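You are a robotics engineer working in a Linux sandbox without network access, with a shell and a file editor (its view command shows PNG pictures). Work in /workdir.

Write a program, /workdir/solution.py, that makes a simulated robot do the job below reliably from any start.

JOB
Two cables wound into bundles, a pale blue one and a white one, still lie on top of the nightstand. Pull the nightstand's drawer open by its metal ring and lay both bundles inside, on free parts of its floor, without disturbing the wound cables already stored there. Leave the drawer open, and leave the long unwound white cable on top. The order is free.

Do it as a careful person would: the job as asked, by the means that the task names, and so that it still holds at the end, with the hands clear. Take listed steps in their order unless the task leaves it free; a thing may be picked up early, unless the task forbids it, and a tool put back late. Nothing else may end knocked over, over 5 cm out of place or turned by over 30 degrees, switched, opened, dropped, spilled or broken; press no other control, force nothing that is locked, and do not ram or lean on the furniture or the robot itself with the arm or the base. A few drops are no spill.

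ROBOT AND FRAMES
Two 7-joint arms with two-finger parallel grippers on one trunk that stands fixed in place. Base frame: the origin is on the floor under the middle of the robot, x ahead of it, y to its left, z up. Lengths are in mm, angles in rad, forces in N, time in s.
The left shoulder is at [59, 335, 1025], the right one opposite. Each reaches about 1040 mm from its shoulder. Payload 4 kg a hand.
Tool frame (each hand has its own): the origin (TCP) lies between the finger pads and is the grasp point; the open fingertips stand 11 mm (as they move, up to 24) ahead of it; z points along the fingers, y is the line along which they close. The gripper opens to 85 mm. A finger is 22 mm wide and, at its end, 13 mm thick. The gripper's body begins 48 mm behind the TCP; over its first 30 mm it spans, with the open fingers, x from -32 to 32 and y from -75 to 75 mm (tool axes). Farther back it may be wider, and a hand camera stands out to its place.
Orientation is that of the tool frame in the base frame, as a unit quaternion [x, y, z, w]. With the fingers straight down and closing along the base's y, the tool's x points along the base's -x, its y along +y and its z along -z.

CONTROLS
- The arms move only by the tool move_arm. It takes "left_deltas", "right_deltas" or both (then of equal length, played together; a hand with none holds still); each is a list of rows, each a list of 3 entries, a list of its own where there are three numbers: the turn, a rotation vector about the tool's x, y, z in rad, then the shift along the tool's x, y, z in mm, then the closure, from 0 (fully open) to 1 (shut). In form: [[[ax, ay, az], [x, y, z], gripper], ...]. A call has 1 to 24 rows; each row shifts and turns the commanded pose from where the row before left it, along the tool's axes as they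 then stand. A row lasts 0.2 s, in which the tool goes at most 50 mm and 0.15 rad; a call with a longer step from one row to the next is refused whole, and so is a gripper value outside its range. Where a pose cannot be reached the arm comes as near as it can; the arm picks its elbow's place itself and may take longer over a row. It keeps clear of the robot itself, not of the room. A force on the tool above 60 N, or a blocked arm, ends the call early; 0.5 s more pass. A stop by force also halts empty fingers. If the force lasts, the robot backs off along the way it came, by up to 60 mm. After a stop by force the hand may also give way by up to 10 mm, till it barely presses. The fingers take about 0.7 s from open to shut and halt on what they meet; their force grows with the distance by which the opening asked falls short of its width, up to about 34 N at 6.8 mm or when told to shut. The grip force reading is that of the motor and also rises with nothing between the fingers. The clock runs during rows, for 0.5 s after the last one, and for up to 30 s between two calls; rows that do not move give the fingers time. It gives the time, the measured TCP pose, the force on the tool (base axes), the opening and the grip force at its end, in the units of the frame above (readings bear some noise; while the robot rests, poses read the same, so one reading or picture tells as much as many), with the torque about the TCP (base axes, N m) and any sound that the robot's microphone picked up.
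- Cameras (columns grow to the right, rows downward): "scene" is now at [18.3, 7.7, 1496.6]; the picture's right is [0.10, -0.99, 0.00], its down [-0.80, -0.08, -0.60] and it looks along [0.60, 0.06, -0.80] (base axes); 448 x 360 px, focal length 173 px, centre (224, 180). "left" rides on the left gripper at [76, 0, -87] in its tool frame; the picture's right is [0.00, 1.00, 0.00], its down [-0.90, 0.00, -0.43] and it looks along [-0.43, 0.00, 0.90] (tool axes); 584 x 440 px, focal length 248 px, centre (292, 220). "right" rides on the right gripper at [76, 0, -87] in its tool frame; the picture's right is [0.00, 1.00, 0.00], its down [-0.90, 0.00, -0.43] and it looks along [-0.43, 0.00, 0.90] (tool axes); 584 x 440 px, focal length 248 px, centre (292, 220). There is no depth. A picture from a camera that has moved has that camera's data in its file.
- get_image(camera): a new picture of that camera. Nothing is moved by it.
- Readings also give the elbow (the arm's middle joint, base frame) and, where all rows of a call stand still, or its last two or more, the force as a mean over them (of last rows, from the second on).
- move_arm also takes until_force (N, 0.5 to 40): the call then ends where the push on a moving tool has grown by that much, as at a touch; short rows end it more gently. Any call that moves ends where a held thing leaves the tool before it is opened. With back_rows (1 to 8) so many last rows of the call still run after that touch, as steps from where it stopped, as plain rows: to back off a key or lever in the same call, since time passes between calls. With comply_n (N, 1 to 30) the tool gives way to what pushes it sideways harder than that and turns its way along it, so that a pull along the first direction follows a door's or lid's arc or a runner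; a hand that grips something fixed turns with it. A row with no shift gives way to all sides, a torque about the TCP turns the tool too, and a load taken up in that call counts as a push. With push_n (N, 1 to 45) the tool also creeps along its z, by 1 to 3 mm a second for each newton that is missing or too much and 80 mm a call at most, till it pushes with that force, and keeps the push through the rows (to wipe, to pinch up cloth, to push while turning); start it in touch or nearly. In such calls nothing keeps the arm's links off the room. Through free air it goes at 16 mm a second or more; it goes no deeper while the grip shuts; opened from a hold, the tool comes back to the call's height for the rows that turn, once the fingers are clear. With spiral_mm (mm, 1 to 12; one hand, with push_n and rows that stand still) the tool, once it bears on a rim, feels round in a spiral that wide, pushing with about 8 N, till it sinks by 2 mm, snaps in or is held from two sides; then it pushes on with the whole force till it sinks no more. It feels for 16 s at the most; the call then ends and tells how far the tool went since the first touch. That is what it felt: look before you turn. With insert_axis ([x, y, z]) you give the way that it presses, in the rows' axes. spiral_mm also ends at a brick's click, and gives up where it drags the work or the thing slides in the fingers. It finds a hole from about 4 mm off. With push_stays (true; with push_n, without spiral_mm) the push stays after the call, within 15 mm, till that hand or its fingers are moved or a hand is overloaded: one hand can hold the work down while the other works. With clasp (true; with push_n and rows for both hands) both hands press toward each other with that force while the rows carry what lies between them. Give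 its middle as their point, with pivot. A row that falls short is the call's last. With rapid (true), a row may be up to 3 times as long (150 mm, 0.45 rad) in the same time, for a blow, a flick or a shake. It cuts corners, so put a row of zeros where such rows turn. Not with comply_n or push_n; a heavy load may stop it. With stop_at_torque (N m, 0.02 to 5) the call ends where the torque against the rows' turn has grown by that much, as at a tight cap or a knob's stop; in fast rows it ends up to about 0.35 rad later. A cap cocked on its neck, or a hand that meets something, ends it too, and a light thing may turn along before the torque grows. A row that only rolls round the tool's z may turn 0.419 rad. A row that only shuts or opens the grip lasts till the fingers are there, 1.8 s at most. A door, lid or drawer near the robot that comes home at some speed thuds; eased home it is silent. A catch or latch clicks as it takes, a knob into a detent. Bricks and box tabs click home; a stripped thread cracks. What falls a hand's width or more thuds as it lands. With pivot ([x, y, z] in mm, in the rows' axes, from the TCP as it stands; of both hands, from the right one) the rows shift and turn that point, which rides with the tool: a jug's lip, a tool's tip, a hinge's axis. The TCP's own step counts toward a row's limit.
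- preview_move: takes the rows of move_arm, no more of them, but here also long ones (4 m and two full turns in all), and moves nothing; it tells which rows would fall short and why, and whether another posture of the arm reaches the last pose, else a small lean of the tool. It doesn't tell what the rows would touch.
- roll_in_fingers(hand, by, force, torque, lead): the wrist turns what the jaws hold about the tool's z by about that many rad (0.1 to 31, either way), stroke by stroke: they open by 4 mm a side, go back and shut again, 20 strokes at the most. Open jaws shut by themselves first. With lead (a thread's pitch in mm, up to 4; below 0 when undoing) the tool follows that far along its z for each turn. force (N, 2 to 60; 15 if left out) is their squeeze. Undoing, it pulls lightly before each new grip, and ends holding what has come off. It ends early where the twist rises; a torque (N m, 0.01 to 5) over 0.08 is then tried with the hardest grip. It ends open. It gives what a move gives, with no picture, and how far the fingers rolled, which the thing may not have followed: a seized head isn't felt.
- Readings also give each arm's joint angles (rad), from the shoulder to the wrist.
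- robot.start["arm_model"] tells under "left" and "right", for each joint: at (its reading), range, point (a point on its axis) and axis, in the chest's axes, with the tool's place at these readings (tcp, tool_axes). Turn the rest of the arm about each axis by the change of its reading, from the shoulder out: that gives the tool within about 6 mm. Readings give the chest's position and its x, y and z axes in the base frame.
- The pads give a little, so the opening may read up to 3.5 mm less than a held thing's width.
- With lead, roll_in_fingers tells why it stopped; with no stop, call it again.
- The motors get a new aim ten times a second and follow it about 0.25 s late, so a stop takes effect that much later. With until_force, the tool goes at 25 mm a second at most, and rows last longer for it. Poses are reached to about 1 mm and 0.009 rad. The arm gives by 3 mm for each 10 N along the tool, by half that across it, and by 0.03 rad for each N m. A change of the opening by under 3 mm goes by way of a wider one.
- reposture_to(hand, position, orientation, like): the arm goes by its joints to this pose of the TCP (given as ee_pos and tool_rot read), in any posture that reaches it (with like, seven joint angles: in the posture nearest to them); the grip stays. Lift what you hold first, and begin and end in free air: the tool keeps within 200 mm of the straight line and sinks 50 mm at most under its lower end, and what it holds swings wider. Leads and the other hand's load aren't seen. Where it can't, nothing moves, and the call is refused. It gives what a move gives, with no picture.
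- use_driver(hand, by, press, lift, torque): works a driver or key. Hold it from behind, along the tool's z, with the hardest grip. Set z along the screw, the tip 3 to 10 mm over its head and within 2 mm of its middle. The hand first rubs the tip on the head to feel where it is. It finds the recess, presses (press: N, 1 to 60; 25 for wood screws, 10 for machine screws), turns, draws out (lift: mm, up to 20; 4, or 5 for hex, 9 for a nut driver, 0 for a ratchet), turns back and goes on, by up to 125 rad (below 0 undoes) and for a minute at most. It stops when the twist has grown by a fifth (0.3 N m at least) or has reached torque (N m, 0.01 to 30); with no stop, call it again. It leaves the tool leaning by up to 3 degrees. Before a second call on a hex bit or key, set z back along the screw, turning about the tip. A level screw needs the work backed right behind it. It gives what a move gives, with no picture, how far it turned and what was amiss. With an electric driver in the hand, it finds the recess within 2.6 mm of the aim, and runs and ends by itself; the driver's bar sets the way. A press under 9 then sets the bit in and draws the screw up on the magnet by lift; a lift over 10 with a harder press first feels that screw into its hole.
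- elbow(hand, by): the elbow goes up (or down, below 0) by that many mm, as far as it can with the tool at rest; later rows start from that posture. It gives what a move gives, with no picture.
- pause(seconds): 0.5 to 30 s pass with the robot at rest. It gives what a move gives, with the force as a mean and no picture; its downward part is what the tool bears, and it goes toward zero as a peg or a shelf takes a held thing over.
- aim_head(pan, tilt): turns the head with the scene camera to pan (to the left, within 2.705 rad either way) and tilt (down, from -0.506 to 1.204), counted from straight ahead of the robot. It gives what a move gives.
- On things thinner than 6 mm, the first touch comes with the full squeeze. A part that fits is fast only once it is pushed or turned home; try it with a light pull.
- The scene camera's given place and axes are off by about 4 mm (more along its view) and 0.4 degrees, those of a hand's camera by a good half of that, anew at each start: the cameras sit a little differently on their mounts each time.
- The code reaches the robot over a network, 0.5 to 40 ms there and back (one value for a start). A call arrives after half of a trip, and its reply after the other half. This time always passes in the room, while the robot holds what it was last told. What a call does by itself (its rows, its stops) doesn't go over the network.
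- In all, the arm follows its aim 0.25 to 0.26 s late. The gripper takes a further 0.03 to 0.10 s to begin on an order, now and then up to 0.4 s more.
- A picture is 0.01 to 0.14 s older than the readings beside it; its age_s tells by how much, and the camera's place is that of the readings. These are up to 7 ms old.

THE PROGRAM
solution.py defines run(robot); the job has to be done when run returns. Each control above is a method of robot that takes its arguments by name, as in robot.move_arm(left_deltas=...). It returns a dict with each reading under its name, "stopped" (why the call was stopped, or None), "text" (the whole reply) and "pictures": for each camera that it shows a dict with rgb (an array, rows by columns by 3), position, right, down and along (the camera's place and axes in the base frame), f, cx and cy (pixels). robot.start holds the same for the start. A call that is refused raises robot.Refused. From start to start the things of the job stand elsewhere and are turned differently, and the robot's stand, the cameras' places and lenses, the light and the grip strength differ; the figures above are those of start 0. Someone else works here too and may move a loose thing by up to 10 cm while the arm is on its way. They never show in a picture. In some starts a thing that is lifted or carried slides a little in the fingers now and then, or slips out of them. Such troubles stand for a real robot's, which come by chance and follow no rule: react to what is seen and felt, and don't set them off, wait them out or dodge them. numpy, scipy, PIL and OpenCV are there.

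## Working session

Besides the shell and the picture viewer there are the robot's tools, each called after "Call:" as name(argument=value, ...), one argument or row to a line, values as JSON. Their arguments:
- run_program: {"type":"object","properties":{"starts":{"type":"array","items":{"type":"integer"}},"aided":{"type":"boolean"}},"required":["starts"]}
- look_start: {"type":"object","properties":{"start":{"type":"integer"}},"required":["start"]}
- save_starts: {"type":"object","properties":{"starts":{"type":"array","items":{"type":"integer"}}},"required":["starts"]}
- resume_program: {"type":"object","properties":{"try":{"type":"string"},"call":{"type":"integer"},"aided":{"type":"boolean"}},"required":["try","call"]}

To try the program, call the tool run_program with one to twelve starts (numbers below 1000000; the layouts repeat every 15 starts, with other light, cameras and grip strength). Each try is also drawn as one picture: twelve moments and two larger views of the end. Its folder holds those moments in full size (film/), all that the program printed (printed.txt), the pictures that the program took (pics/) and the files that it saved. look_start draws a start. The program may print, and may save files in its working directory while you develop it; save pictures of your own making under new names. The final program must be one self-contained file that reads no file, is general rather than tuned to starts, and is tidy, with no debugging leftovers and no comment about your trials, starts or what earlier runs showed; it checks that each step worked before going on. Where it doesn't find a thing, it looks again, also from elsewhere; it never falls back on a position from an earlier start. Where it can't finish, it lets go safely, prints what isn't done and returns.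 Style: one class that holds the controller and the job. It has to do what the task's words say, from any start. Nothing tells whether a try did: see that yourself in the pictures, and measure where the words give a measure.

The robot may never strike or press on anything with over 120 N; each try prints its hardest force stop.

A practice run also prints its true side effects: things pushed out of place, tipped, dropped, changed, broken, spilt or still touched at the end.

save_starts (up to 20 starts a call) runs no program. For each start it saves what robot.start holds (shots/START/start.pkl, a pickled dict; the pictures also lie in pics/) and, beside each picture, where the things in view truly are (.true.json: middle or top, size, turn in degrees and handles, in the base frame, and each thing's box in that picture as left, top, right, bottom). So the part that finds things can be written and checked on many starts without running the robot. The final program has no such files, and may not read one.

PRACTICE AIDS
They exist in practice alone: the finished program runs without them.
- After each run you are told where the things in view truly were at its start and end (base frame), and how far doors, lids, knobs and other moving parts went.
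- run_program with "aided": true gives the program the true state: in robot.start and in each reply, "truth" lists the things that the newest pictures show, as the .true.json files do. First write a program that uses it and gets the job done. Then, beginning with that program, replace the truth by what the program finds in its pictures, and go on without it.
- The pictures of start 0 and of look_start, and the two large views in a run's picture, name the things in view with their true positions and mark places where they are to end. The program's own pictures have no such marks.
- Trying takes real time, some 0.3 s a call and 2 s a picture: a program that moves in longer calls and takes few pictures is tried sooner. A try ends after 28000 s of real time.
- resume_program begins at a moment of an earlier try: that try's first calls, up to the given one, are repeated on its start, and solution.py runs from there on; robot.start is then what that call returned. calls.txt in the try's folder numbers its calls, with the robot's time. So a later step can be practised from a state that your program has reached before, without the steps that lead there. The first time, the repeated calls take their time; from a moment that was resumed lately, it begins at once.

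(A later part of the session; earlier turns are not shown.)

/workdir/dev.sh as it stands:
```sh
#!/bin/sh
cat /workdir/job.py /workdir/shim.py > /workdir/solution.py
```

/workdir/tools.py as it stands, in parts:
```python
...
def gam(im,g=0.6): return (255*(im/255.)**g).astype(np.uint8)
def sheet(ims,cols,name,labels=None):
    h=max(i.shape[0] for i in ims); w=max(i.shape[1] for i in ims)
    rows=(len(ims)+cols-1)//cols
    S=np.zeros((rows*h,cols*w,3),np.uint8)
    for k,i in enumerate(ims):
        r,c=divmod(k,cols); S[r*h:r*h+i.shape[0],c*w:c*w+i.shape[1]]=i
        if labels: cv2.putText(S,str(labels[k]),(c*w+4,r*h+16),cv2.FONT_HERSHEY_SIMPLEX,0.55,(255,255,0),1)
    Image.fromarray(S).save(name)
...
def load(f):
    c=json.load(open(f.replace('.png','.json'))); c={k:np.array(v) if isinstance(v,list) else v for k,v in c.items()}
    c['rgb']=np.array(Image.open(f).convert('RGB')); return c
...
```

```bash
cd /workdir; cut -c1-190 runs/008_start4/printed.txt | head -60; ls runs/008_start4 | tr '\n' ' '; cat >> tools.py <<'E'
import glob
def snaps(run,pat='*'): return [(f,pickle.load(open(f,'rb'))) for f in sorted(glob.glob(f'/workdir/runs/{run}/s[0-9]*_{pat}.pkl'))]
def contact(run,pat='*',cols=5,scale=.62,name='/workdir/v/a.png'):
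    S=snaps(run,pat)
    sheet([cv2.resize(gam(d['pic']['rgb'],.75),None,fx=scale,fy=scale,interpolation=cv2.INTER_AREA) for f,d in S],cols,name,[f.split('/')[-2][4:]+' '+f.split('/')[-1][:-4] for f,d in S])
E
python3 -c "
from tools import *
contact('008_start4')"
```

```text
[6.8] follow right [-283. -355.  835.] err [-0.   0.  -0.4] F [-0.4, -0.8, 0.6] op 85.2 q [-0.2, 0.4, -0.1, 2.2, 0.0, 0.4, 0.1] elb 1410 True  
[6.8]   preview 5 left hand would fall short: row 2, 3, 4, 5 (row 2: joint 7 at its end (1 is at the shoulder); short by 12.0 mm and 0.122 rad; another posture of the a
[13.2] follow left [ 19.   0. 816.] err [ 0.9 -0.1  0.5] F [0.2, 0.1, 1.0] op 85.4 q [0.6, 1.1, 0.2, 0.8, -0.0, 1.0, -0.5] elb 1210 True  
[13.2] EXACT True [ 7.165e+02 -7.000e-01  0.000e+00] -0.1
[13.2]   preview 9 left hand would fall short: row 7 (row 7: joint 7 at its end (1 is at the shoulder); short by 33.0 mm and 0.0 rad; another posture of the arm reaches 
[19.8] follow left [-61.   0. 675.] err [-1.   1.3 -0.2] F [-0.5, 0.8, -0.2] op 85.4 q [0.5, 1.1, -0.2, 1.3, 1.0, 0.5, 1.7] elb 1202 True  
[20.8] grip 64 64.4 0.1 
[22.9] follow left [-61.  -0. 445.] err [ 1.6 -0.8 -0.6] F [-0.1, 0.0, -0.4] op 64.4 q [0.6, 1.6, -0.0, 1.0, 1.1, 0.3, 1.6] elb 998 True  
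[22.9] RING [-12.    3.  439.5]
[24.6] follow left [-35.   3. 449.] err [-0.6  0.5 -0.2] F [-0.1, 0.6, 0.2] op 64.4 q [0.5, 1.7, -0.1, 0.9, 1.0, 0.4, 1.7] elb 992 True  
[27.0] follow left [ -7.   3. 449.] err [-7.1 -0.5  0.8] F [-0.9, -0.1, 0.5] op 64.4 q [0.5, 1.7, -0.2, 0.8, 1.0, 0.4, 1.8] elb 973 False stopped in row 10 (left hand): the force on the tool
[27.8] follow left [-17.   3. 450.] err [0.5 0.4 0.3] F [-0.3, -0.1, 0.0] op 64.4 q [0.5, 1.7, -0.2, 0.8, 1.0, 0.4, 1.8] elb 976 True  
[29.4] grip 0 46.5 33.2 
[31.0] follow left [-34.   1. 463.] err [ 0.2  0.1 -2.1] F [2.2, -5.2, -4.1] op 46.5 q [0.5, 1.6, -0.1, 0.9, 1.0, 0.4, 1.7] elb 1002 True  
[34.7] follow left [-108.    1.  463.] err [4.4 0.6 1.2] F [4.8, -3.9, -3.7] op 46.5 q [0.7, 1.5, 0.2, 1.2, 1.1, 0.1, 1.3] elb 1037 True  
[38.5] follow left [-179.    1.  463.] err [1.9 0.2 1.9] F [5.4, -2.0, 1.3] op 46.5 q [1.1, 1.6, 0.5, 1.5, 0.9, -0.1, 1.1] elb 1029 True  
[42.2] follow left [-252.    1.  463.] err [ 0.3 -0.2  0.7] F [5.1, -1.3, 1.4] op 46.5 q [1.3, 1.6, 0.6, 1.6, 0.7, -0.3, 1.1] elb 1010 True  
[45.6] follow left [-318.    0.  463.] err [-0.8  0.1  0.3] F [4.3, -1.4, 2.1] op 46.5 q [1.5, 1.6, 0.6, 1.8, 0.6, -0.3, 1.1] elb 1003 True  
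[47.0] grip 64 63.8 0.1 
[48.1] follow left [-327.    1.  488.] err [-5.   0.7 -1.5] F [0.8, 0.2, 0.7] op 63.8 q [1.5, 1.6, 0.6, 1.8, 0.6, -0.3, 1.1] elb 1030 True  
[49.6] follow left [-332.    1.  665.] err [-0.1 -1.2  0.6] F [0.0, 0.5, 0.4] op 63.8 q [1.4, 1.0, 0.5, 2.1, 0.9, -0.1, 1.1] elb 1235 True  
[56.8] follow left [-215.   -0.  733.] err [ 0.1 -0.2 -0.2] F [0.4, 0.5, 0.8] op 85.1 q [0.9, 0.9, 0.4, 1.6, 2.7, -0.6, 2.8] elb 1280 True  
The drawer is out by 281 mm.
[58.8] follow left [ 28.  -0. 812.] err [ 0.2  2.5 -0.7] F [0.6, 0.3, 0.1] op 85.1 q [0.7, 1.1, 0.5, 0.9, 2.8, -0.9, 2.8] elb 1203 True  
[58.8] BUNDLES [(520, [772.0, 73.0], 3066, True), (520, [838.0, -103.0], 3514, True)]
[62.8] follow left [ 20.  63. 636.] err [-0.2 -1.2 -0. ] F [-0.5, 0.2, 0.0] op 85.1 q [0.7, 1.4, 0.5, 1.0, 2.7, -0.6, 2.6] elb 1110 True  
[62.8] BUNDLES [(520, [772.0, 73.0], 2751, True), (520, [839.0, -106.0], 3825, False), (520, [942.0, -72.0], 1763, False)]
[65.7] follow left [ 28.  63. 637.] err [ 1.   0.1 -0.1] F [-0.9, -0.3, 0.1] op 85.1 q [0.7, 1.4, 0.6, 0.9, 2.7, -0.7, 2.6] elb 1103 True  
[65.7] PICK left [ 59.  71. 548.] head 15 tilt 20 roll 0 w 33 gap 70 cost 5.4
[66.6] grip 70 70.0 0.1 
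[68.1] follow left [ 48.  68. 581.] err [ 0.6  1.3 -0.6] F [0.5, 0.4, 0.8] op 70.0 q [0.6, 1.5, 0.6, 0.8, 2.7, -0.7, 2.6] elb 1044 True  
[70.5] follow left [ 59.  71. 548.] err [-0.3 -0.8 -0.5] F [-0.8, 0.4, -0.8] op 70.0 q [0.6, 1.6, 0.6, 0.6, 2.7, -0.7, 2.5] elb 1002 True  
[71.7] grip 0 28.3 34.1 
[72.8] follow left [ 59.  71. 588.] err [-0.1  1.   0.4] F [0.4, -0.4, -0.1] op 28.3 q [0.6, 1.5, 0.6, 0.7, 2.7, -0.7, 2.6] elb 1042 True  
[76.0] follow left [-153.  131.  588.] err [-0.  -0.3  0.6] F [-0.4, 0.1, 0.7] op 28.3 q [0.7, 1.2, 0.3, 1.7, 2.6, 0.0, 2.8] elb 1178 True  
[78.3] follow left [-153.  131.  443.] err [ 0.6  0.5 -0.2] F [-1.2, -0.1, -0.5] op 28.3 q [0.7, 1.5, 0.2, 1.5, 2.6, 0.1, 2.7] elb 1039 True  
[81.0] follow left [-153.  131.  417.] err [-0.4  0.4  0.8] F [-0.5, -0.2, 0.1] op 28.3 q [0.7, 1.6, 0.2, 1.4, 2.6, 0.1, 2.7] elb 1011 False stopped in row 9 (left hand): the force on the to
[82.1] grip 70 70.2 0.0 
[83.3] follow left [-163.  128.  446.] err [ 0.5  0.3 -1.2] F [-0.6, 0.5, 0.5] op 70.2 q [0.7, 1.5, 0.2, 1.5, 2.6, 0.1, 2.7] elb 1042 True  
[85.0] follow left [-163.  128.  625.] err [-1.  -1.1  1.5] F [0.7, -0.3, -0.1] op 70.2 q [0.7, 1.1, 0.3, 1.8, 2.6, -0.0, 2.8] elb 1214 True  
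[86.5] follow left [-212.   -0.  733.] err [-0.2 -0.2 -1.2] F [0.0, 0.0, -0.3] op 85.5 q [0.9, 0.9, 0.4, 1.6, 2.7, -0.6, 2.8] elb 1277 True  
[86.5] BUNDLES [(390, [561.0, 133.0], 2832, True)]
fresh [array([-155.48375706,  133.84675141])]
[88.9] follow left [ 28.  -0. 812.] err [ 0.2 -0.6  0.6] F [-0.6, -0.3, 0.0] op 85.5 q [0.7, 1.1, 0.5, 0.9, 2.8, -0.9, 2.8] elb 1205 True  
[88.9] BUNDLES [(520, [838.0, -103.0], 3517, True)]
[88.9]   preview 8 left hand would fall short: row 1, 2, 3, 4, 5, 6, 7, 8 (row 1: joint 5, 7 at its end (1 is at the shoulder); short by 33.0 mm and 0.175 rad; another p
[100.2] follow left [ 68. -20. 606.] err [ 0.3  0.  -0.1] F [1.4, 0.2, -0.1] op 85.5 q [0.3, 1.5, 0.0, 1.0, 1.3, -0.5, -0.8] elb 1059 True  
[100.2] BUNDLES [(520, [838.0, -105.0], 3631, True)]
[102.7] follow left [ 64. -43. 608.] err [-0.1 -0.5 -0.7] F [1.1, 0.0, -0.2] op 85.5 q [0.3, 1.5, 0.0, 1.1, 1.1, -0.5, -0.7] elb 1065 True  
[102.7] BUNDLES [(520, [839.0, -104.0], 3564, True)]
[105.0] follow left [ 65. -33. 599.] err [ 0.6 -0.1  1.1] F [-0.6, -0.9, 0.2] op 85.5 q [0.3, 1.5, 0.0, 1.0, 1.1, -0.6, -0.6] elb 1046 True  
[105.0] PICK left [113. -95. 544.] head 307 tilt 55 roll 0 w 38 gap 61 cost 8.7
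[106.1] grip 61 61.3 0.0 
[107.5] follow left [ 95. -72. 564.] err [ 0.1 -0.3  0.6] F [0.4, 0.0, -0.1] op 61.3 q [0.3, 1.7, 0.0, 0.7, 1.3, -0.5, -1.0] elb 972 True  
[109.8] follow left [113. -95. 544.] err [ 0.2 -0.4  0.4] F [0.0, 0.1, 0.1] op 61.3 q [0.4, 1.8, 0.2, 0.4, 1.5, -0.5, -1.3] elb 912 True  
[111.6] grip 0 43.7 30.0 
[112.8] follow left [113. -95. 584.] err [-0.5  0.6 -0.8] F [-0.4, -0.3, 0.2] op 43.7 q [0.4, 1.7, 0.1, 0.6, 1.4, -0.5, -1.2] elb 968 True  
[116.7] follow left [-141.   -1.  584.] err [-0.2 -1.9 -0.5] F [-0.3, -0.1, -0.5] op 43.7 q [0.3, 1.5, 0.1, 1.7, 0.9, -1.0, -0.1] elb 1074 True  
[118.9] follow left [-141.   -1.  439.] err [-0.2  1.3 -0.3] F [0.3, 0.3, -0.4] op 43.7 q [0.3, 1.8, 0.1, 1.3, 0.9, -1.0, -0.1] elb 930 True  
[121.6] follow left [-141.   -1.  413.] err [ 0.7 -0.3  0.2] F [0.1, -0.2, 1.1] op 43.7 q [0.3, 1.9, 0.1, 1.2, 1.0, -1.0, -0.1] elb 903 False stopped in row 9 (left hand): the force on the t
calls.txt film film.png pics printed.txt s01_find_nightstand.pkl s02_pinch_ring.pkl s03_survey_drawer.pkl s04_survey_top.pkl s05_home_in.pkl s06_pick.pkl s07_lay_down.pkl s08_lay_down.pkl s09_lay_down.pkl s10_survey_drawer.pkl s11_survey_top.pkl s12_home_in.pkl s13_home_in.pkl s14_pick.pkl s15_lay_down.pkl s16_lay_down.pkl s17_lay_down.pkl s18_survey_drawer.pkl s19_survey_top.pkl solution.py 
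```

View /workdir/v/a.png

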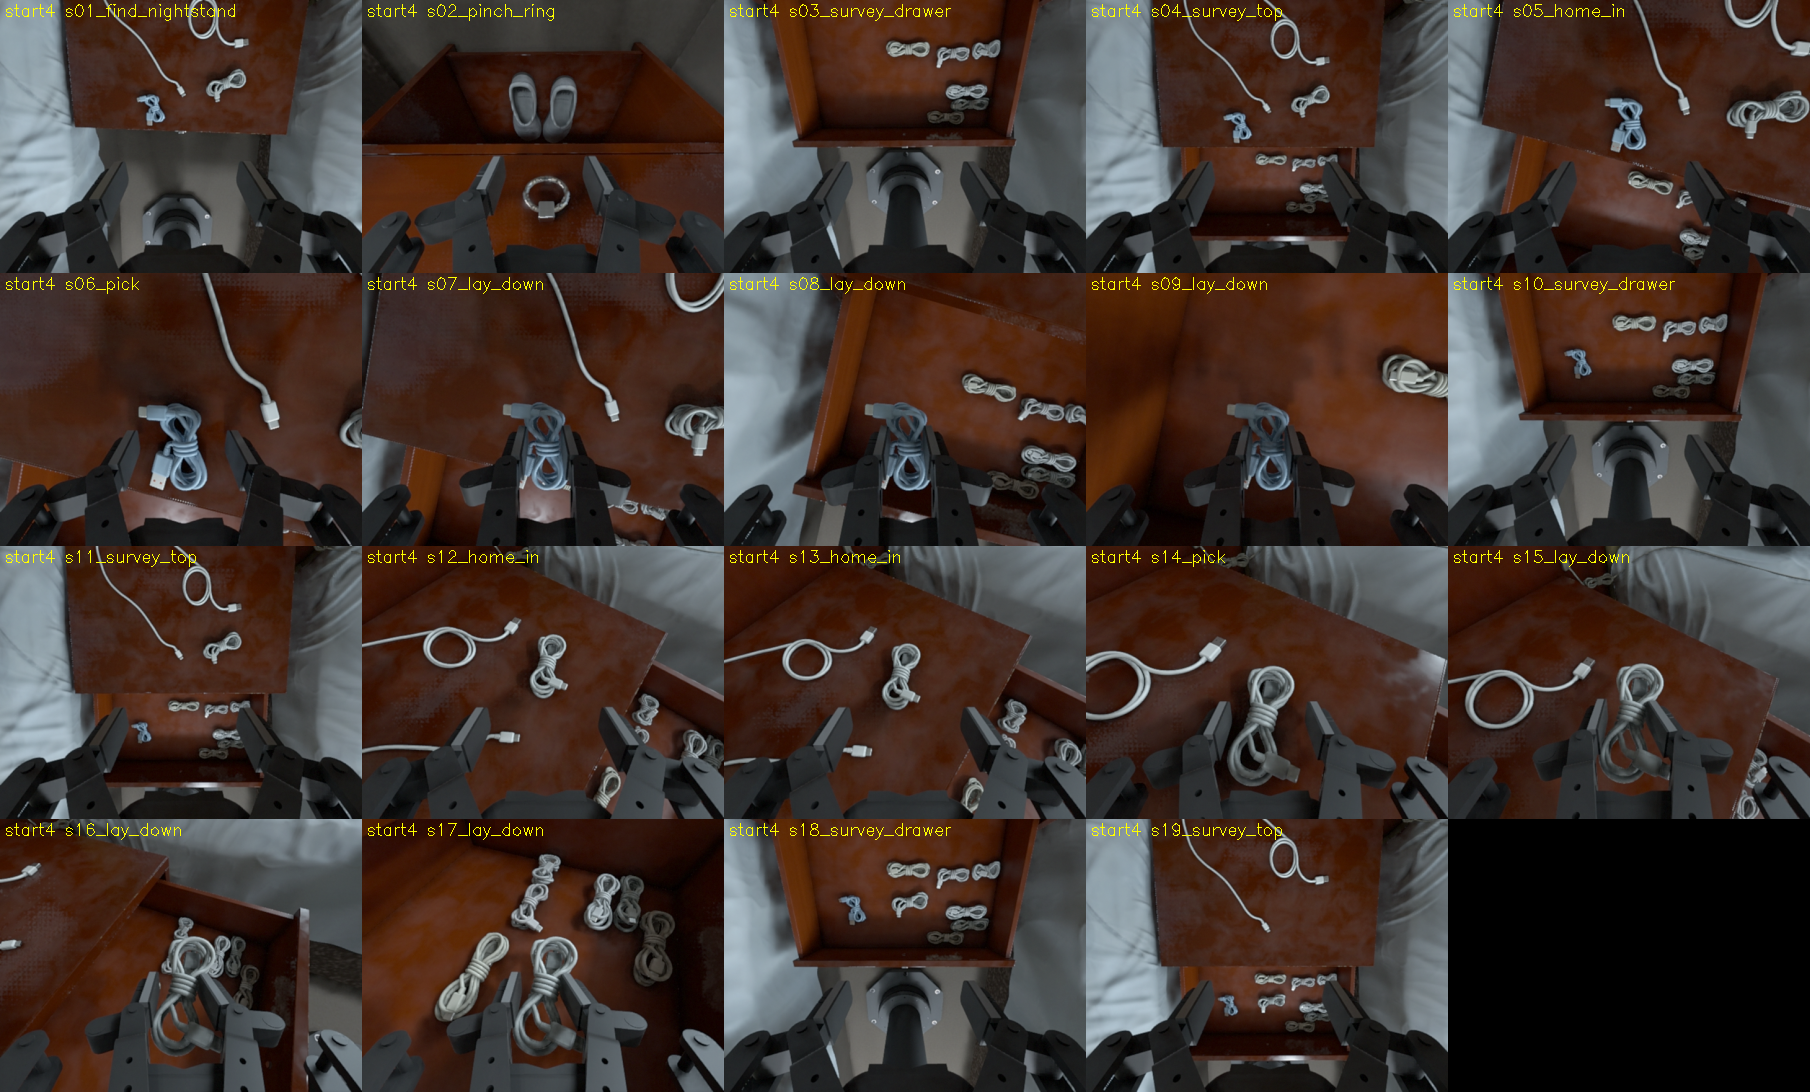

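```bash
cd /workdir; sed -i "s|def log(s, \*a): print(f\"\[{s.reading\['t'\]:.1f}\]\", \*a)|def log(s, *a): print(f\"[{s.reading['t']:.1f}]\", *a, file=open('log.txt', 'a'))|" shim.py; grep -n "def log" shim.py; sed -i '/print("fresh"/d' job.py; ./dev.sh
```

```text
6:    def log(s, *a): print(f"[{s.reading['t']:.1f}]", *a, file=open('log.txt', 'a'))
```

Call:
run_program(
  starts=[0,3,11,14,16,22,27,38],
)

```text
start 0: the program ran to its end; ended at 131 s after 89 calls; force stops 0; side effects: none; picture: runs/009_start0/film.png
truly, at the start (base frame, mm): nightstand drawer middle [950.0, 50.0, 419.0], slid to 0.0 (shut 0.0, open 300.0); wound cable middle [833.0, 158.0, 529.0], turned -129.0 degrees; wound cable middle [853.0, -48.0, 534.0], turned 176.0 degrees; handset middle [614.0, -527.0, 606.0], turned -90.0 degrees; nightstand drawer ring middle [758.0, 50.0, 435.0], turned to 0.0 degrees (shut 0.0, open 100.0)
truly, at the end (base frame, mm): nightstand drawer middle [665.0, 50.0, 419.0], slid to 284.7 (shut 0.0, open 300.0); wound cable middle [640.0, 209.0, 399.0], turned -130.0 degrees; nightstand drawer top [645.0, 50.0, 390.0], turned -90.0 degrees; wound cable middle [595.0, 70.0, 404.0], turned -93.0 degrees; handset middle [614.0, -527.0, 606.0], turned -90.0 degrees; star key middle [573.0, -584.0, 585.0], slid to -0.0 (shut 0.0, open 2.0); handset cord middle [372.0, -583.0, 559.0]; seven key middle [597.0, -584.0, 585.0], slid to -0.0 (shut 0.0, open 2.0); zero key middle [573.0, -606.0, 585.0], slid to -0.0 (shut 0.0, open 2.0); four key middle [621.0, -584.0, 585.0], slid to -0.0 (shut 0.0, open 2.0); eight key middle [597.0, -606.0, 585.0], slid to -0.0 (shut 0.0, open 2.0); telephone middle [615.0, -575.0, 571.0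], turned -90.0 degrees; hash key middle [573.0, -628.0, 585.0], slid to -0.0 (shut 0.0, open 2.0); one key middle [645.0, -584.0, 585.0], slid to -0.0 (shut 0.0, open 2.0); five key middle [621.0, -606.0, 585.0], slid to -0.0 (shut 0.0, open 2.0); nine key middle [597.0, -628.0, 585.0], slid to -0.0 (shut 0.0, open 2.0)
truly, parts that move: nightstand drawer slides from 0 (shut) to 300 (open) mm: 0 at the start, 0 to 284.7 on the way, 284.7 at the end; nightstand drawer ring turns from 0 (shut) to 100 (open) degrees: 0 at the start, 0 to 88.4 on the way, 1.5 at the end; hall light switch turns from -4 (shut) to 4 (open) degrees: 4.5 at the start, 4.5 to 4.5 on the way, 4.5 at the end; star key slides from 0 (shut) to 2 (open) mm: -0 at the start, -0 to -0 on the way, -0 at the end; seven key slides from 0 (shut) to 2 (open) mm: -0 at the start, -0 to -0 on the way, -0 at the end; zero key slides from 0 (shut) to 2 (open) mm: -0 at the start, -0 to -0 on the way, -0 at the end; four key slides from 0 (shut) to 2 (open) mm: -0 at the start, -0 to -0 on the way, -0 at the end; eight key slides from 0 (shut) to 2 (open) mm: -0 at the start, -0 to -0 on the way, -0 at the end
The drawer is out by 279 mm.
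real 180

start 3: the program crashed; ended at 130 s after 83 calls; force stops 0; side effects: none; picture: runs/009_start3/film.png
truly, at the start (base frame, mm): nightstand drawer middle [900.0, -50.0, 419.0], slid to 0.0 (shut 0.0, open 300.0); wound cable middle [751.0, 171.0, 529.0], turned -116.0 degrees; wound cable middle [855.0, -143.0, 534.0], turned -35.0 degrees; handset middle [564.0, -627.0, 606.0], turned -90.0 degrees; small plug middle [818.0, -47.0, 523.0], turned 123.0 degrees
truly, at the end (base frame, mm): nightstand drawer middle [830.0, -50.0, 419.0], slid to 69.3 (shut 0.0, open 300.0); wound cable middle [751.0, 171.0, 529.0], turned -116.0 degrees; wound cable middle [855.0, -143.0, 534.0], turned -35.0 degrees; small plug middle [818.0, -47.0, 523.0], turned 123.0 degrees; nightstand drawer ring middle [638.0, -50.0, 435.0], turned to 1.0 degrees (shut 0.0, open 100.0); wound cable middle [700.0, -166.0, 401.0], turned -90.0 degrees; wide plug middle [933.0, -182.0, 524.0], turned -171.0 degrees; wound cable middle [736.0, -230.0, 401.0], turned -90.0 degrees; wound cable middle [770.0, -215.0, 401.0], turned -90.0 degrees; charging cable middle [1000.0, -21.0, 523.0]
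truly, parts that move: nightstand drawer slides from 0 (shut) to 300 (open) mm: 0 at the start, 0 to 69.4 on the way, 69.3 at the end; nightstand drawer ring turns from 0 (shut) to 100 (open) degrees: 0 at the start, 0 to 38.4 on the way, 1 at the end; room light switch turns from -4 (shut) to 4 (open) degrees: 4.5 at the start, 4.5 to 4.5 on the way, 4.5 at the end; hall light switch turns from -4 (shut) to 4 (open) degrees: 4.5 at the start, 4.5 to 4.5 on the way, 4.5 at the end; please clean switch turns from -4 (shut) to 4 (open) degrees: -4.5 at the start, -4.5 to -4.5 on the way, -4.5 at the end; do not disturb switch turns from -4 (shut) to 4 (open) degrees: -4.5 at the start, -4.5 to -4.5 on the way, -4.5 at the end
The drawer is out by 20 mm.
The drawer is out by 30 mm.
The drawer is out by 51 mm.
The drawer is out by 67 mm.
Traceback (most recent call last):
  File "solution.py", line 710, in run
    t = _time.time(); j = _Debug(robot); j.run(); print('real', round(_time.time()-t))
                                         ~~~~~^^
  File "solution.py", line 664, in run
    self.open_drawer()
    ~~~~~~~~~~~~~~~~^^
  File "solution.py", line 474, in open_drawer
    raise RuntimeError("the drawer does not come out far enough")
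RuntimeError: the drawer does not come out far enough

start 11: the program ran to its end; ended at 153 s after 124 calls; force stops 0; side effects: none; picture: runs/009_start11/film.png
truly, at the start (base frame, mm): nightstand drawer middle [850.0, 50.0, 419.0], slid to 0.0 (shut 0.0, open 300.0); wound cable middle [733.0, 281.0, 529.0], turned -152.0 degrees; wound cable middle [829.0, -5.0, 534.0], turned -3.0 degrees; nightstand drawer ring middle [658.0, 50.0, 435.0], turned to 0.0 degrees (shut 0.0, open 100.0); handset middle [514.0, -527.0, 606.0], turned -90.0 degrees
truly, at the end (base frame, mm): nightstand drawer middle [570.0, 50.0, 419.0], slid to 279.8 (shut 0.0, open 300.0); wound cable middle [503.0, 187.0, 399.0], turned -158.0 degrees; nightstand drawer top [550.0, 50.0, 390.0], turned -90.0 degrees; wound cable middle [613.0, 158.0, 404.0], turned -2.0 degrees; handset middle [514.0, -527.0, 606.0], turned -90.0 degrees; star key middle [473.0, -584.0, 585.0], slid to -0.0 (shut 0.0, open 2.0); seven key middle [497.0, -584.0, 585.0], slid to -0.0 (shut 0.0, open 2.0); four key middle [521.0, -584.0, 585.0], slid to -0.0 (shut 0.0, open 2.0); telephone middle [515.0, -575.0, 571.0], turned -90.0 degrees; one key middle [545.0, -584.0, 585.0], slid to -0.0 (shut 0.0, open 2.0); zero key middle [473.0, -606.0, 585.0], slid to -0.0 (shut 0.0, open 2.0); eight key middle [497.0, -606.0, 585.0], slid to -0.0 (shut 0.0, open 2.0); five key middle [521.0, -606.0, 585.0], slid to -0.0 (shut 0.0, open 2.0); two key middle [545.0, -606.0, 585.0], slid to -0.0 (shut 0.0, open 2.0); hash key middle [473.0, -628.0, 585.0], slid to -0.0 (shut 0.0, open 2.0); nine key middle [497.0, -628.0, 585.0], slid to -0.0 (shut 0.0, open 2.0)
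truly, parts that move: nightstand drawer slides from 0 (shut) to 300 (open) mm: 0 at the start, 0 to 279.8 on the way, 279.8 at the end; nightstand drawer ring turns from 0 (shut) to 100 (open) degrees: 0 at the start, 0 to 93.8 on the way, 1.9 at the end; room light switch turns from -4 (shut) to 4 (open) degrees: 4.5 at the start, 4.5 to 4.5 on the way, 4.5 at the end; hall light switch turns from -4 (shut) to 4 (open) degrees: 4.5 at the start, 4.5 to 4.5 on the way, 4.5 at the end; please clean switch turns from -4 (shut) to 4 (open) degrees: -4.5 at the start, -4.5 to -4.5 on the way, -4.5 at the end; do not disturb switch turns from -4 (shut) to 4 (open) degrees: -4.5 at the start, -4.5 to -4.5 on the way, -4.5 at the end; star key slides from 0 (shut) to 2 (open) mm: -0 at the start, -0 to -0 on the way, -0 at the end; seven key slides from 0 (shut) to 2 (open) mm: -0 at the start, -0 to -0 on the way, -0 at the end
The drawer is out by 275 mm.
real 213

start 14: the program ran to its end; ended at 121 s after 84 calls; force stops 0; side effects: hank was dropped, not set down; picture: runs/009_start14/film.png
truly, at the start (base frame, mm): nightstand drawer middle [671.0, 602.0, 419.0], slid to 0.0 (shut 0.0, open 300.0); wound cable middle [500.0, 578.0, 529.0], turned -160.0 degrees; wound cable middle [673.0, 508.0, 534.0], turned -148.0 degrees; small plug middle [611.0, 546.0, 523.0], turned 168.0 degrees; nightstand drawer ring middle [535.0, 466.0, 435.0], turned to 0.0 degrees (shut 0.0, open 100.0); handset cord middle [711.0, -255.0, 559.0]; handset middle [842.0, -44.0, 606.0], turned -45.0 degrees; wide plug middle [788.0, 531.0, 524.0], turned -126.0 degrees; charging cable middle [721.0, 693.0, 523.0]
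truly, at the end (base frame, mm): nightstand drawer middle [470.0, 400.0, 419.0], slid to 284.3 (shut 0.0, open 300.0); wound cable middle [380.0, 586.0, 399.0], turned 67.0 degrees; nightstand drawer top [456.0, 386.0, 390.0], turned -45.0 degrees; wound cable middle [343.0, 436.0, 404.0], turned -148.0 degrees; small plug middle [611.0, 546.0, 523.0], turned 168.0 degrees; handset cord middle [711.0, -255.0, 559.0]; wound cable middle [507.0, 423.0, 400.0], turned -45.0 degrees
truly, parts that move: nightstand drawer slides from 0 (shut) to 300 (open) mm: 0 at the start, 0 to 284.3 on the way, 284.3 at the end; nightstand drawer ring turns from 0 (shut) to 100 (open) degrees: 0 at the start, 0 to 87 on the way, 1.3 at the end; wall bed lamp switch turns from -4 (shut) to 4 (open) degrees: -4.5 at the start, -4.5 to -4.5 on the way, -4.5 at the end; window bed lamp switch turns from -4 (shut) to 4 (open) degrees: -4.5 at the start, -4.5 to -4.5 on the way, -4.5 at the end; night light switch turns from -4 (shut) to 4 (open) degrees: -4.5 at the start, -4.5 to -4.5 on the way, -4.5 at the end
The drawer is out by 282 mm.
real 164

start 16: the program ran to its end; ended at 128 s after 88 calls; force stops 0; side effects: none; picture: runs/009_start16/film.png
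truly, at the start (base frame, mm): nightstand drawer middle [900.0, 50.0, 419.0], slid to 0.0 (shut 0.0, open 300.0); wound cable middle [778.0, 248.0, 529.0], turned 92.0 degrees; wound cable middle [789.0, -46.0, 534.0], turned 65.0 degrees; small plug middle [818.0, 53.0, 523.0], turned 123.0 degrees; nightstand drawer ring middle [708.0, 50.0, 435.0], turned to 0.0 degrees (shut 0.0, open 100.0)
truly, at the end (base frame, mm): nightstand drawer middle [616.0, 50.0, 419.0], slid to 283.7 (shut 0.0, open 300.0); wound cable middle [573.0, 185.0, 399.0], turned 109.0 degrees; nightstand drawer top [596.0, 50.0, 390.0], turned -90.0 degrees; wound cable middle [564.0, 56.0, 404.0], turned 89.0 degrees; handset middle [564.0, -527.0, 606.0], turned -90.0 degrees; star key middle [523.0, -584.0, 585.0], slid to -0.0 (shut 0.0, open 2.0); seven key middle [547.0, -584.0, 585.0], slid to -0.0 (shut 0.0, open 2.0); four key middle [571.0, -584.0, 585.0], slid to -0.0 (shut 0.0, open 2.0); zero key middle [523.0, -606.0, 585.0], slid to -0.0 (shut 0.0, open 2.0); telephone middle [565.0, -575.0, 571.0], turned -90.0 degrees; eight key middle [547.0, -606.0, 585.0], slid to -0.0 (shut 0.0, open 2.0); one key middle [595.0, -584.0, 585.0], slid to -0.0 (shut 0.0, open 2.0); five key middle [571.0, -606.0, 585.0], slid to -0.0 (shut 0.0, open 2.0); hash key middle [523.0, -628.0, 585.0], slid to -0.0 (shut 0.0, open 2.0); handset cord middle [322.0, -583.0, 559.0]; nine key middle [547.0, -628.0, 585.0], slid to -0.0 (shut 0.0, open 2.0)
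truly, parts that move: nightstand drawer slides from 0 (shut) to 300 (open) mm: 0 at the start, 0 to 283.7 on the way, 283.7 at the end; nightstand drawer ring turns from 0 (shut) to 100 (open) degrees: 0 at the start, 0 to 88 on the way, 1.5 at the end; room light switch turns from -4 (shut) to 4 (open) degrees: 4.5 at the start, 4.5 to 4.5 on the way, 4.5 at the end; hall light switch turns from -4 (shut) to 4 (open) degrees: 4.5 at the start, 4.5 to 4.5 on the way, 4.5 at the end; please clean switch turns from -4 (shut) to 4 (open) degrees: -4.5 at the start, -4.5 to -4.5 on the way, -4.5 at the end; do not disturb switch turns from -4 (shut) to 4 (open) degrees: -4.5 at the start, -4.5 to -4.5 on the way, -4.5 at the end; star key slides from 0 (shut) to 2 (open) mm: -0 at the start, -0 to -0 on the way, -0 at the end; seven key slides from 0 (shut) to 2 (open) mm: -0 at the start, -0 to -0 on the way, -0 at the end
The drawer is out by 279 mm.
real 174

start 22: the program crashed; ended at 126 s after 84 calls; force stops 0; side effects: none; picture: runs/009_start22/film.png
truly, at the start (base frame, mm): nightstand drawer middle [900.0, -50.0, 419.0], slid to 0.0 (shut 0.0, open 300.0); wound cable middle [740.0, 14.0, 529.0], turned -97.0 degrees; wound cable middle [761.0, -126.0, 534.0], turned -124.0 degrees
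truly, at the end (base frame, mm): nightstand drawer middle [871.0, -50.0, 419.0], slid to 28.5 (shut 0.0, open 300.0); wound cable middle [740.0, 14.0, 529.0], turned -97.0 degrees; wound cable middle [761.0, -126.0, 534.0], turned -124.0 degrees; small plug middle [818.0, -47.0, 523.0], turned 123.0 degrees; nightstand drawer ring middle [678.0, -50.0, 435.0], turned to 3.7 degrees (shut 0.0, open 100.0); charging cable middle [1000.0, -21.0, 523.0]
truly, parts that move: nightstand drawer slides from 0 (shut) to 300 (open) mm: 0 at the start, 0 to 28.5 on the way, 28.5 at the end; nightstand drawer ring turns from 0 (shut) to 100 (open) degrees: 0 at the start, 0 to 31.1 on the way, 3.7 at the end; room light switch turns from -4 (shut) to 4 (open) degrees: 4.5 at the start, 4.5 to 4.5 on the way, 4.5 at the end; wall bed lamp switch turns from -4 (shut) to 4 (open) degrees: -4.5 at the start, -4.5 to -4.5 on the way, -4.5 at the end; hall light switch turns from -4 (shut) to 4 (open) degrees: 4.5 at the start, 4.5 to 4.5 on the way, 4.5 at the end; window bed lamp switch turns from -4 (shut) to 4 (open) degrees: -4.5 at the start, -4.5 to -4.5 on the way, -4.5 at the end; night light switch turns from -4 (shut) to 4 (open) degrees: -4.5 at the start, -4.5 to -4.5 on the way, -4.5 at the end; please clean switch turns from -4 (shut) to 4 (open) degrees: -4.5 at the start, -4.5 to -4.5 on the way, -4.5 at the end
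The drawer is out by 1 mm.
The drawer is out by 1 mm.
The drawer is out by 12 mm.
The drawer is out by 26 mm.
Traceback (most recent call last):
  File "solution.py", line 710, in run
    t = _time.time(); j = _Debug(robot); j.run(); print('real', round(_time.time()-t))
                                         ~~~~~^^
  File "solution.py", line 664, in run
    self.open_drawer()
    ~~~~~~~~~~~~~~~~^^
  File "solution.py", line 474, in open_drawer
    raise RuntimeError("the drawer does not come out far enough")
RuntimeError: the drawer does not come out far enough

start 27: the program ran to its end; ended at 251 s after 218 calls; force stops 0; side effects: none; picture: runs/009_start27/film.png
truly, at the start (base frame, mm): nightstand drawer middle [950.0, -49.0, 419.0], slid to 0.0 (shut 0.0, open 300.0); wound cable middle [805.0, 157.0, 529.0], turned -174.0 degrees; wound cable middle [815.0, -126.0, 534.0], turned -136.0 degrees; handset middle [614.0, -627.0, 606.0], turned -90.0 degrees; small plug middle [868.0, -46.0, 523.0], turned 123.0 degrees
truly, at the end (base frame, mm): nightstand drawer middle [665.0, -49.0, 419.0], slid to 284.7 (shut 0.0, open 300.0); wound cable middle [805.0, 157.0, 529.0], turned -174.0 degrees; nightstand drawer top [645.0, -49.0, 390.0], turned -90.0 degrees; wound cable middle [815.0, -126.0, 534.0], turned -136.0 degrees; handset middle [614.0, -627.0, 606.0], turned -90.0 degrees; wound cable middle [571.0, -230.0, 401.0], turned -90.0 degrees; wound cable middle [605.0, -215.0, 401.0], turned -90.0 degrees; wound cable middle [535.0, -166.0, 401.0], turned -90.0 degrees
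truly, parts that move: nightstand drawer slides from 0 (shut) to 300 (open) mm: 0 at the start, 0 to 284.7 on the way, 284.7 at the end; nightstand drawer ring turns from 0 (shut) to 100 (open) degrees: 0 at the start, 0 to 90.7 on the way, 1.4 at the end; room light switch turns from -4 (shut) to 4 (open) degrees: 4.5 at the start, 4.5 to 4.5 on the way, 4.5 at the end; hall light switch turns from -4 (shut) to 4 (open) degrees: 4.5 at the start, 4.5 to 4.5 on the way, 4.5 at the end; please clean switch turns from -4 (shut) to 4 (open) degrees: -4.5 at the start, -4.5 to -4.5 on the way, -4.5 at the end; do not disturb switch turns from -4 (shut) to 4 (open) degrees: -4.5 at the start, -4.5 to -4.5 on the way, -4.5 at the end
The drawer is out by 280 mm.
real 381

start 38: the program ran to its end; ended at 269 s after 216 calls; force stops 0; side effects: none; picture: runs/009_start38/film.png
truly, at the start (base frame, mm): nightstand drawer middle [850.0, 0.0, 419.0], slid to 0.0 (shut 0.0, open 300.0); wound cable middle [707.0, 234.0, 529.0], turned -37.0 degrees; wound cable middle [767.0, -57.0, 534.0], turned -1.0 degrees; handset middle [514.0, -577.0, 606.0], turned -90.0 degrees; small plug middle [768.0, 3.0, 523.0], turned 123.0 degrees; nightstand drawer ring middle [658.0, 0.0, 435.0], turned to 0.0 degrees (shut 0.0, open 100.0); wide plug middle [883.0, -132.0, 524.0], turned -171.0 degrees
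truly, at the end (base frame, mm): nightstand drawer middle [567.0, 0.0, 419.0], slid to 283.0 (shut 0.0, open 300.0); wound cable middle [707.0, 234.0, 529.0], turned -37.0 degrees; nightstand drawer top [547.0, 0.0, 390.0], turned -90.0 degrees; wound cable middle [767.0, -57.0, 534.0], turned -1.0 degrees; handset middle [514.0, -577.0, 606.0], turned -90.0 degrees; star key middle [473.0, -634.0, 585.0], slid to -0.0 (shut 0.0, open 2.0); seven key middle [497.0, -634.0, 585.0], slid to -0.0 (shut 0.0, open 2.0); four key middle [521.0, -634.0, 585.0], slid to -0.0 (shut 0.0, open 2.0); telephone middle [515.0, -625.0, 571.0], turned -90.0 degrees; one key middle [545.0, -634.0, 585.0], slid to -0.0 (shut 0.0, open 2.0); zero key middle [473.0, -656.0, 585.0], slid to -0.0 (shut 0.0, open 2.0); eight key middle [497.0, -656.0, 585.0], slid to -0.0 (shut 0.0, open 2.0); five key middle [521.0, -656.0, 585.0], slid to -0.0 (shut 0.0, open 2.0); two key middle [545.0, -656.0, 585.0], slid to -0.0 (shut 0.0, open 2.0); hash key middle [473.0, -678.0, 585.0], slid to -0.0 (shut 0.0, open 2.0); nine key middle [497.0, -678.0, 585.0], slid to -0.0 (shut 0.0, open 2.0)
truly, parts that move: nightstand drawer slides from 0 (shut) to 300 (open) mm: 0 at the start, 0 to 283 on the way, 283 at the end; nightstand drawer ring turns from 0 (shut) to 100 (open) degrees: 0 at the start, 0 to 86.7 on the way, 1.5 at the end; room light switch turns from -4 (shut) to 4 (open) degrees: 4.5 at the start, 4.5 to 4.5 on the way, 4.5 at the end; wall bed lamp switch turns from -4 (shut) to 4 (open) degrees: -4.5 at the start, -4.5 to -4.5 on the way, -4.5 at the end; hall light switch turns from -4 (shut) to 4 (open) degrees: 4.5 at the start, 4.5 to 4.5 on the way, 4.5 at the end; please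 clean switch turns from -4 (shut) to 4 (open) degrees: -4.5 at the start, -4.5 to -4.5 on the way, -4.5 at the end; do not disturb switch turns from -4 (shut) to 4 (open) degrees: -4.5 at the start, -4.5 to -4.5 on the way, -4.5 at the end; star key slides from 0 (shut) to 2 (open) mm: -0 at the start, -0 to -0 on the way, -0 at the end
The drawer is out by 278 mm.
real 407
```

```bash
cd /workdir; lg(){ sed -e 's/ q \[.*elb [0-9]*//' -e 's/stopped in row.*got/TOUCH/' runs/$1/log.txt | cut -c1-200; }; for s in 0 3 11 14 16 22 27 38; do echo "$s $(grep -h 'EXACT' runs/009_start$s/log.txt) $(grep -h 'RING' runs/009_start$s/log.txt | tr '\n' ' ')"; done; echo; lg 009_start3 | grep -A8 RING | head -9; echo; lg 009_start14 | grep -A12 PICK; echo;  lg 009_start27 | sed -n '22,32p'; echo; lg 009_start38 | sed -n '22,32p'
```

```text
0 [13.2] EXACT True [765.6  51.5   0. ] -0.6 [22.9] RING [-12.    0.  436.5] 
3 [13.5] EXACT True [717.3 -49.7   0. ] -0.0 [24.1] RING [-12.    0.  437.5] [54.7] RING [-32.    0.5 434. ] [84.3] RING [-42.   0. 435.] [111.6] RING [-63.   1. 435.] 
11 [13.0] EXACT True [668.8  51.4   0. ] -0.4 [23.2] RING [-12.  -1. 435.] 
14 [11.3] EXACT True [542.7 472.5   0. ] 44.9 [21.1] RING [-12.   1. 438.] 
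16 [12.9] EXACT True [714.   47.5   0. ] -0.1 [22.4] RING [-12.   -1.  441.5] 
22 [12.8] EXACT True [712.5 -46.    0. ] -0.2 [22.4] RING [-12.   -6.5 442. ] [51.2] RING [-13.  -7. 441.] [79.5] RING [-13.   -6.5 439.5] [107.3] RING [-24.   -6.5 439.5] 
27 [13.3] EXACT True [767.1 -49.    0. ] 0.3 [25.0] RING [-12.   -3.5 436. ] 
38 [13.1] EXACT True [670.9  -5.6   0. ] -0.1 [23.4] RING [-12.    9.5 429.5] 

[24.1] RING [-12.    0.  437.5]
[26.3] follow right [-35.  -0. 447.] err [1.3 1.3 1.1] F [-0.1, -0.2, 0.2] op 64.5 True  
[28.5] follow right [ -7.  -0. 447.] err [-7.9  0.6 -0.9] F [-1.5, -0.8, -0.1] op 64.0 False TOUCH 
[29.2] follow right [-18.   1. 446.] err [ 0.4 -0.1  0.1] F [0.3, 0.0, 0.1] op 64.2 True  
[31.0] grip 0 46.4 41.3 
[32.6] follow right [-34.   0. 459.] err [ -6.3  -0.  -12.9] F [4.6, 3.7, -16.9] op 46.4 False  
[34.9] grip 64 64.4 0.0 
[36.0] follow right [-49.   0. 471.] err [ 7.   0.4 13.2] F [-0.4, 0.0, 0.3] op 64.4 False  
[38.3] follow right [-42.   1. 665.] err [-2.2  0.5 -0.1] F [0.1, -0.6, 0.5] op 64.4 True  

[67.0] PICK left [ 45. 101. 546.] head 150 tilt 10 roll 0 w 42 gap 60 cost 4.9
[67.9] grip 60 60.1 0.0 
[69.2] follow left [ 50.  97. 581.] err [-0.3  0.1  0.2] F [0.6, 0.2, -0.6] op 60.1 True  
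[71.5] follow left [ 45. 101. 546.] err [ 0.4 -0.3 -0.1] F [0.1, 0.3, 0.0] op 60.1 True  
[72.7] grip 0 39.3 20.1 
[73.6] follow left [ 45. 101. 586.] err [-1.1  0.3  2.4] F [-0.7, 0.6, -0.4] op 39.3 True  
[76.0] follow left [-148.  131.  586.] err [47.1 -7.  -3.4] F [0.2, 0.1, 0.0] op 0.0 False stopped in row 9 (left hand): the held thing left the tool; the commanded pose is now the measured one ['hear
[77.3] grip 60 60.4 0.2 
[78.6] follow left [-96. 121. 613.] err [-0.6  0.4  0.3] F [0.3, 0.6, -0.1] op 60.4 True  
[79.4] follow left [-97. 122. 625.] err [-0.1  1.1  0.1] F [0.4, -0.1, -0.2] op 60.4 True  
[83.9] follow left [-212.   -0.  733.] err [ 0.8 -0.7 -0.3] F [-0.4, -0.2, -1.0] op 84.9 True  
[83.9] BUNDLES [(390, [385.0, 583.0], 2705, True)]
[86.0] follow left [ 28.  -0. 812.] err [-0.8  0.8  0.2] F [-1.0, 0.3, -0.6] op 84.9 True  
--
[93.5] PICK left [113. -74. 547.] head 345 tilt 10 roll 0 w 28 gap 51 cost 3.2
[94.7] grip 51 51.1 0.0 
[95.8] follow left [107. -72. 582.] err [-0.6  1.  -0.1] F [0.4, -0.1, 1.1] op 51.1 True  
[98.1] follow left [113. -74. 547.] err [-1.5 -1.3 -0.2] F [-1.2, -0.7, 0.4] op 51.1 True  
[99.3] grip 0 27.3 19.6 
[100.3] follow left [113. -74. 587.] err [-0.1 -0.8 -0.3] F [-0.5, 0.4, 0.0] op 27.3 True  
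[104.7] follow left [-171.  107.  587.] err [ 1.2 -0.5 -1.7] F [-0.2, 0.0, 0.2] op 27.3 True  
[107.0] follow left [-171.  107.  442.] err [0.4 0.4 0.4] F [-0.4, -0.9, -0.4] op 27.3 True  
[109.7] follow left [-171.  107.  416.] err [-0.8  0.3  1.3] F [-0.3, -0.1, -0.3] op 26.8 False TOUCH 
[110.8] grip 51 51.4 0.0 
[112.2] follow left [-177.  109.  447.] err [ 1.7 -1.5 -0.9] F [0.6, 1.4, -0.4] op 51.4 True  
[113.5] follow left [-175.  107.  625.] err [-3.6 -0.4 -0.5] F [-0.7, -0.2, -0.4] op 51.4 True  
[115.0] follow left [-212.   -0.  733.] err [ 1.7 -2.9  2. ] F [0.9, 0.2, -0.2] op 84.9 True  

[53.5] follow right [-333.   -2.  665.] err [1.9 0.8 0.9] F [-0.2, -0.3, 0.8] op 64.0 True  
[60.7] follow right [-215.   -0.  733.] err [-0.7 -0.7 -1.4] F [0.7, 0.9, 0.0] op 84.7 True  
[63.5] follow right [ 28.  -0. 812.] err [2.5 1.7 0.5] F [-0.1, -0.3, 0.1] op 84.7 True  
[63.5] BUNDLES [(520, [807.0, 153.0], 2728, False), (520, [819.0, -127.0], 3277, True)]
[63.5]   preview 2 right hand would fall short: row 2 (row 2: joint 5, 7 at its end (1 is at the shoulder); short by 147.0 mm and 0.052 rad; another posture of the arm r
[63.5]   preview 8 right hand would fall short: row 1, 2, 3, 4, 5, 8 (row 1: joint 5, 7 at its end (1 is at the shoulder); short by 38.0 mm and 0.489 rad; another postur
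[68.9] follow right [-329. -315.  835.] err [104.5  93.6  -4.4] F [-0.2, -0.3, -0.2] op 84.7 False  ['right hand out of reach, approached as far as the arm can: row 8 (row 8: joint 5, 7 at its end (1 
[71.5] follow left [ 12. 202. 639.] err [ 0.1 -1.9  0.4] F [0.4, 0.1, -0.2] op 85.2 True  
[71.5] BUNDLES [(520, [805.0, 153.0], 2435, False)]
[74.1] follow left [ 15. 202. 639.] err [-0.6  0.7  0.6] F [0.1, 0.4, 0.1] op 85.2 True  
[74.1] BUNDLES [(520, [805.0, 153.0], 2412, False)]

[56.8] follow right [-214.   -0.  733.] err [ 4.3 -0.3 -0.7] F [0.0, -0.5, -0.6] op 84.8 True  
[58.8] follow right [ 28.  -0. 812.] err [ 1.1 -0.1 -0.4] F [-0.5, 1.2, -0.5] op 84.8 True  
[58.8] BUNDLES [(520, [720.0, 230.0], 3404, False), (520, [772.0, -56.0], 3393, True)]
[64.6] follow right [-231. -360.  835.] err [-1.8  0.8 -2.5] F [0.5, 0.4, 1.1] op 84.8 True  
[68.3] follow left [ 51. 245. 638.] err [ 0.4 -1.4  0.8] F [-0.6, 0.4, 0.8] op 85.2 True  
[68.3] BUNDLES [(520, [713.0, 232.0], 2429, False)]
[71.9] follow left [ 37. 256. 639.] err [-1.4 -1.  -2.3] F [0.3, -0.4, 0.0] op 85.2 True  
[71.9] BUNDLES [(520, [714.0, 233.0], 2430, False)]
[74.5] follow left [ 37. 257. 639.] err [ 1.3 -0.3  0.9] F [0.2, -0.7, 0.1] op 85.2 True  
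[74.5] BUNDLES [(520, [714.0, 233.0], 2441, False)]
[77.2] follow left [ 37. 257. 639.] err [0.2 0.2 0.7] F [0.1, 0.4, 0.2] op 85.2 True  
```

```bash
cd /workdir; lg(){ sed -e 's/ q \[.*elb [0-9]*//' -e 's/stopped in row.*got/TOUCH/' runs/$1/log.txt | cut -c1-200; }; lg 009_start22 | grep -A8 RING | head -8; lg 009_start38 | grep -A8 RING | head -10;  lg 009_start11 | grep "PICK\|BUND\|grip 0" | head -20; python3 -c "
from tools import *
S=snaps('009_start38')[:6]+snaps('009_start22')[:2]+snaps('009_start27','home_in')[:1]+snaps('009_start14','pick')[:1]+snaps('009_start14','lay_down')[:1]+snaps('009_start14','survey_drawer')[1:2]
sheet([cv2.resize(gam(d['pic']['rgb'],.85),None,fx=.75,fy=.75,interpolation=cv2.INTER_AREA) for f,d in S],4,'v/a.png',[f.split('/')[-2][4:]+' '+f.split('/')[-1][:-4] for f,d in S])"
```

```text
[22.4] RING [-12.   -6.5 442. ]
[23.9] follow right [-35.  -6. 452.] err [ 0.1 -0.5 -0.6] F [-0.1, 0.5, 0.3] op 64.7 True  
[26.5] follow right [ -7.  -6. 452.] err [-3.2 -0.1 -0.5] F [0.0, -0.3, -0.5] op 64.7 False TOUCH 
[27.3] follow right [-13.  -7. 451.] err [ 0.7 -0.1  0.7] F [0.2, -0.4, 0.3] op 64.7 True  
[29.1] grip 0 46.5 43.9 
[31.0] follow right [-30.  -4. 466.] err [ 0.7 -0.1  1.3] F [-2.6, 1.6, 1.7] op 14.3 False stopped in row 5 (right hand): the held thing left the tool; the commanded pose is now the measured one 
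[32.8] grip 64 64.0 0.0 
[33.9] follow right [-37.  -4. 492.] err [ 0.5 -3.6 -0.1] F [-0.3, 0.1, -0.1] op 64.0 True  
[23.4] RING [-12.    9.5 429.5]
[24.8] follow right [-35.  10. 439.] err [ 0.1  1.9 -0.3] F [0.8, -0.7, 0.4] op 64.2 True  
[27.0] follow right [ -7.  10. 439.] err [-12.4   0.5   2.2] F [0.4, -0.9, 0.0] op 64.2 False  ['right hand out of reach, approached as far as the arm can: row 8 (row 8: joint 7 at its end (1 is at th
[27.7] follow right [-23.  10. 441.] err [0.4 0.4 0.3] F [-0.2, 0.2, 0.1] op 64.2 True  
[29.3] grip 0 46.5 32.7 
[30.9] follow right [-38.   6. 455.] err [ 0.6  0.3 -3.2] F [2.3, -2.4, -3.7] op 46.5 True  
[34.6] follow right [-112.    6.  455.] err [1.6 0.  2.2] F [5.6, -3.0, -0.9] op 46.5 True  
[38.4] follow right [-186.    6.  455.] err [2.3 0.2 2.5] F [4.4, -6.1, 1.1] op 46.5 True  
[42.1] follow right [-258.    5.  455.] err [-1.2  0.6  1.1] F [4.3, -2.4, 0.8] op 46.5 True  
[29.6] grip 0 46.5 29.5 
[90.3] BUNDLES [(520, [736.0, 275.0], 3089, False), (520, [829.0, 1.0], 3576, True)]
[94.9] BUNDLES [(520, [734.0, 278.0], 2741, True)]
[97.1] PICK left [ 62. 224. 546.] head 15 tilt 10 roll 0 w 42 gap 60 cost 4.9
[102.9] grip 0 36.8 29.6 
[117.2] BUNDLES [(390, [504.0, 181.0], 2868, True)]
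[119.5] BUNDLES [(520, [830.0, 0.0], 3572, True)]
[123.0] BUNDLES [(520, [830.0, 0.0], 3310, True)]
[125.3] PICK left [149. -48. 548.] head 0 tilt 35 roll 0 w 26 gap 50 cost 4.8
[131.3] grip 0 25.0 29.8 
[147.1] BUNDLES [(390, [612.0, 164.0], 3266, True)]
[149.3] BUNDLES []
```

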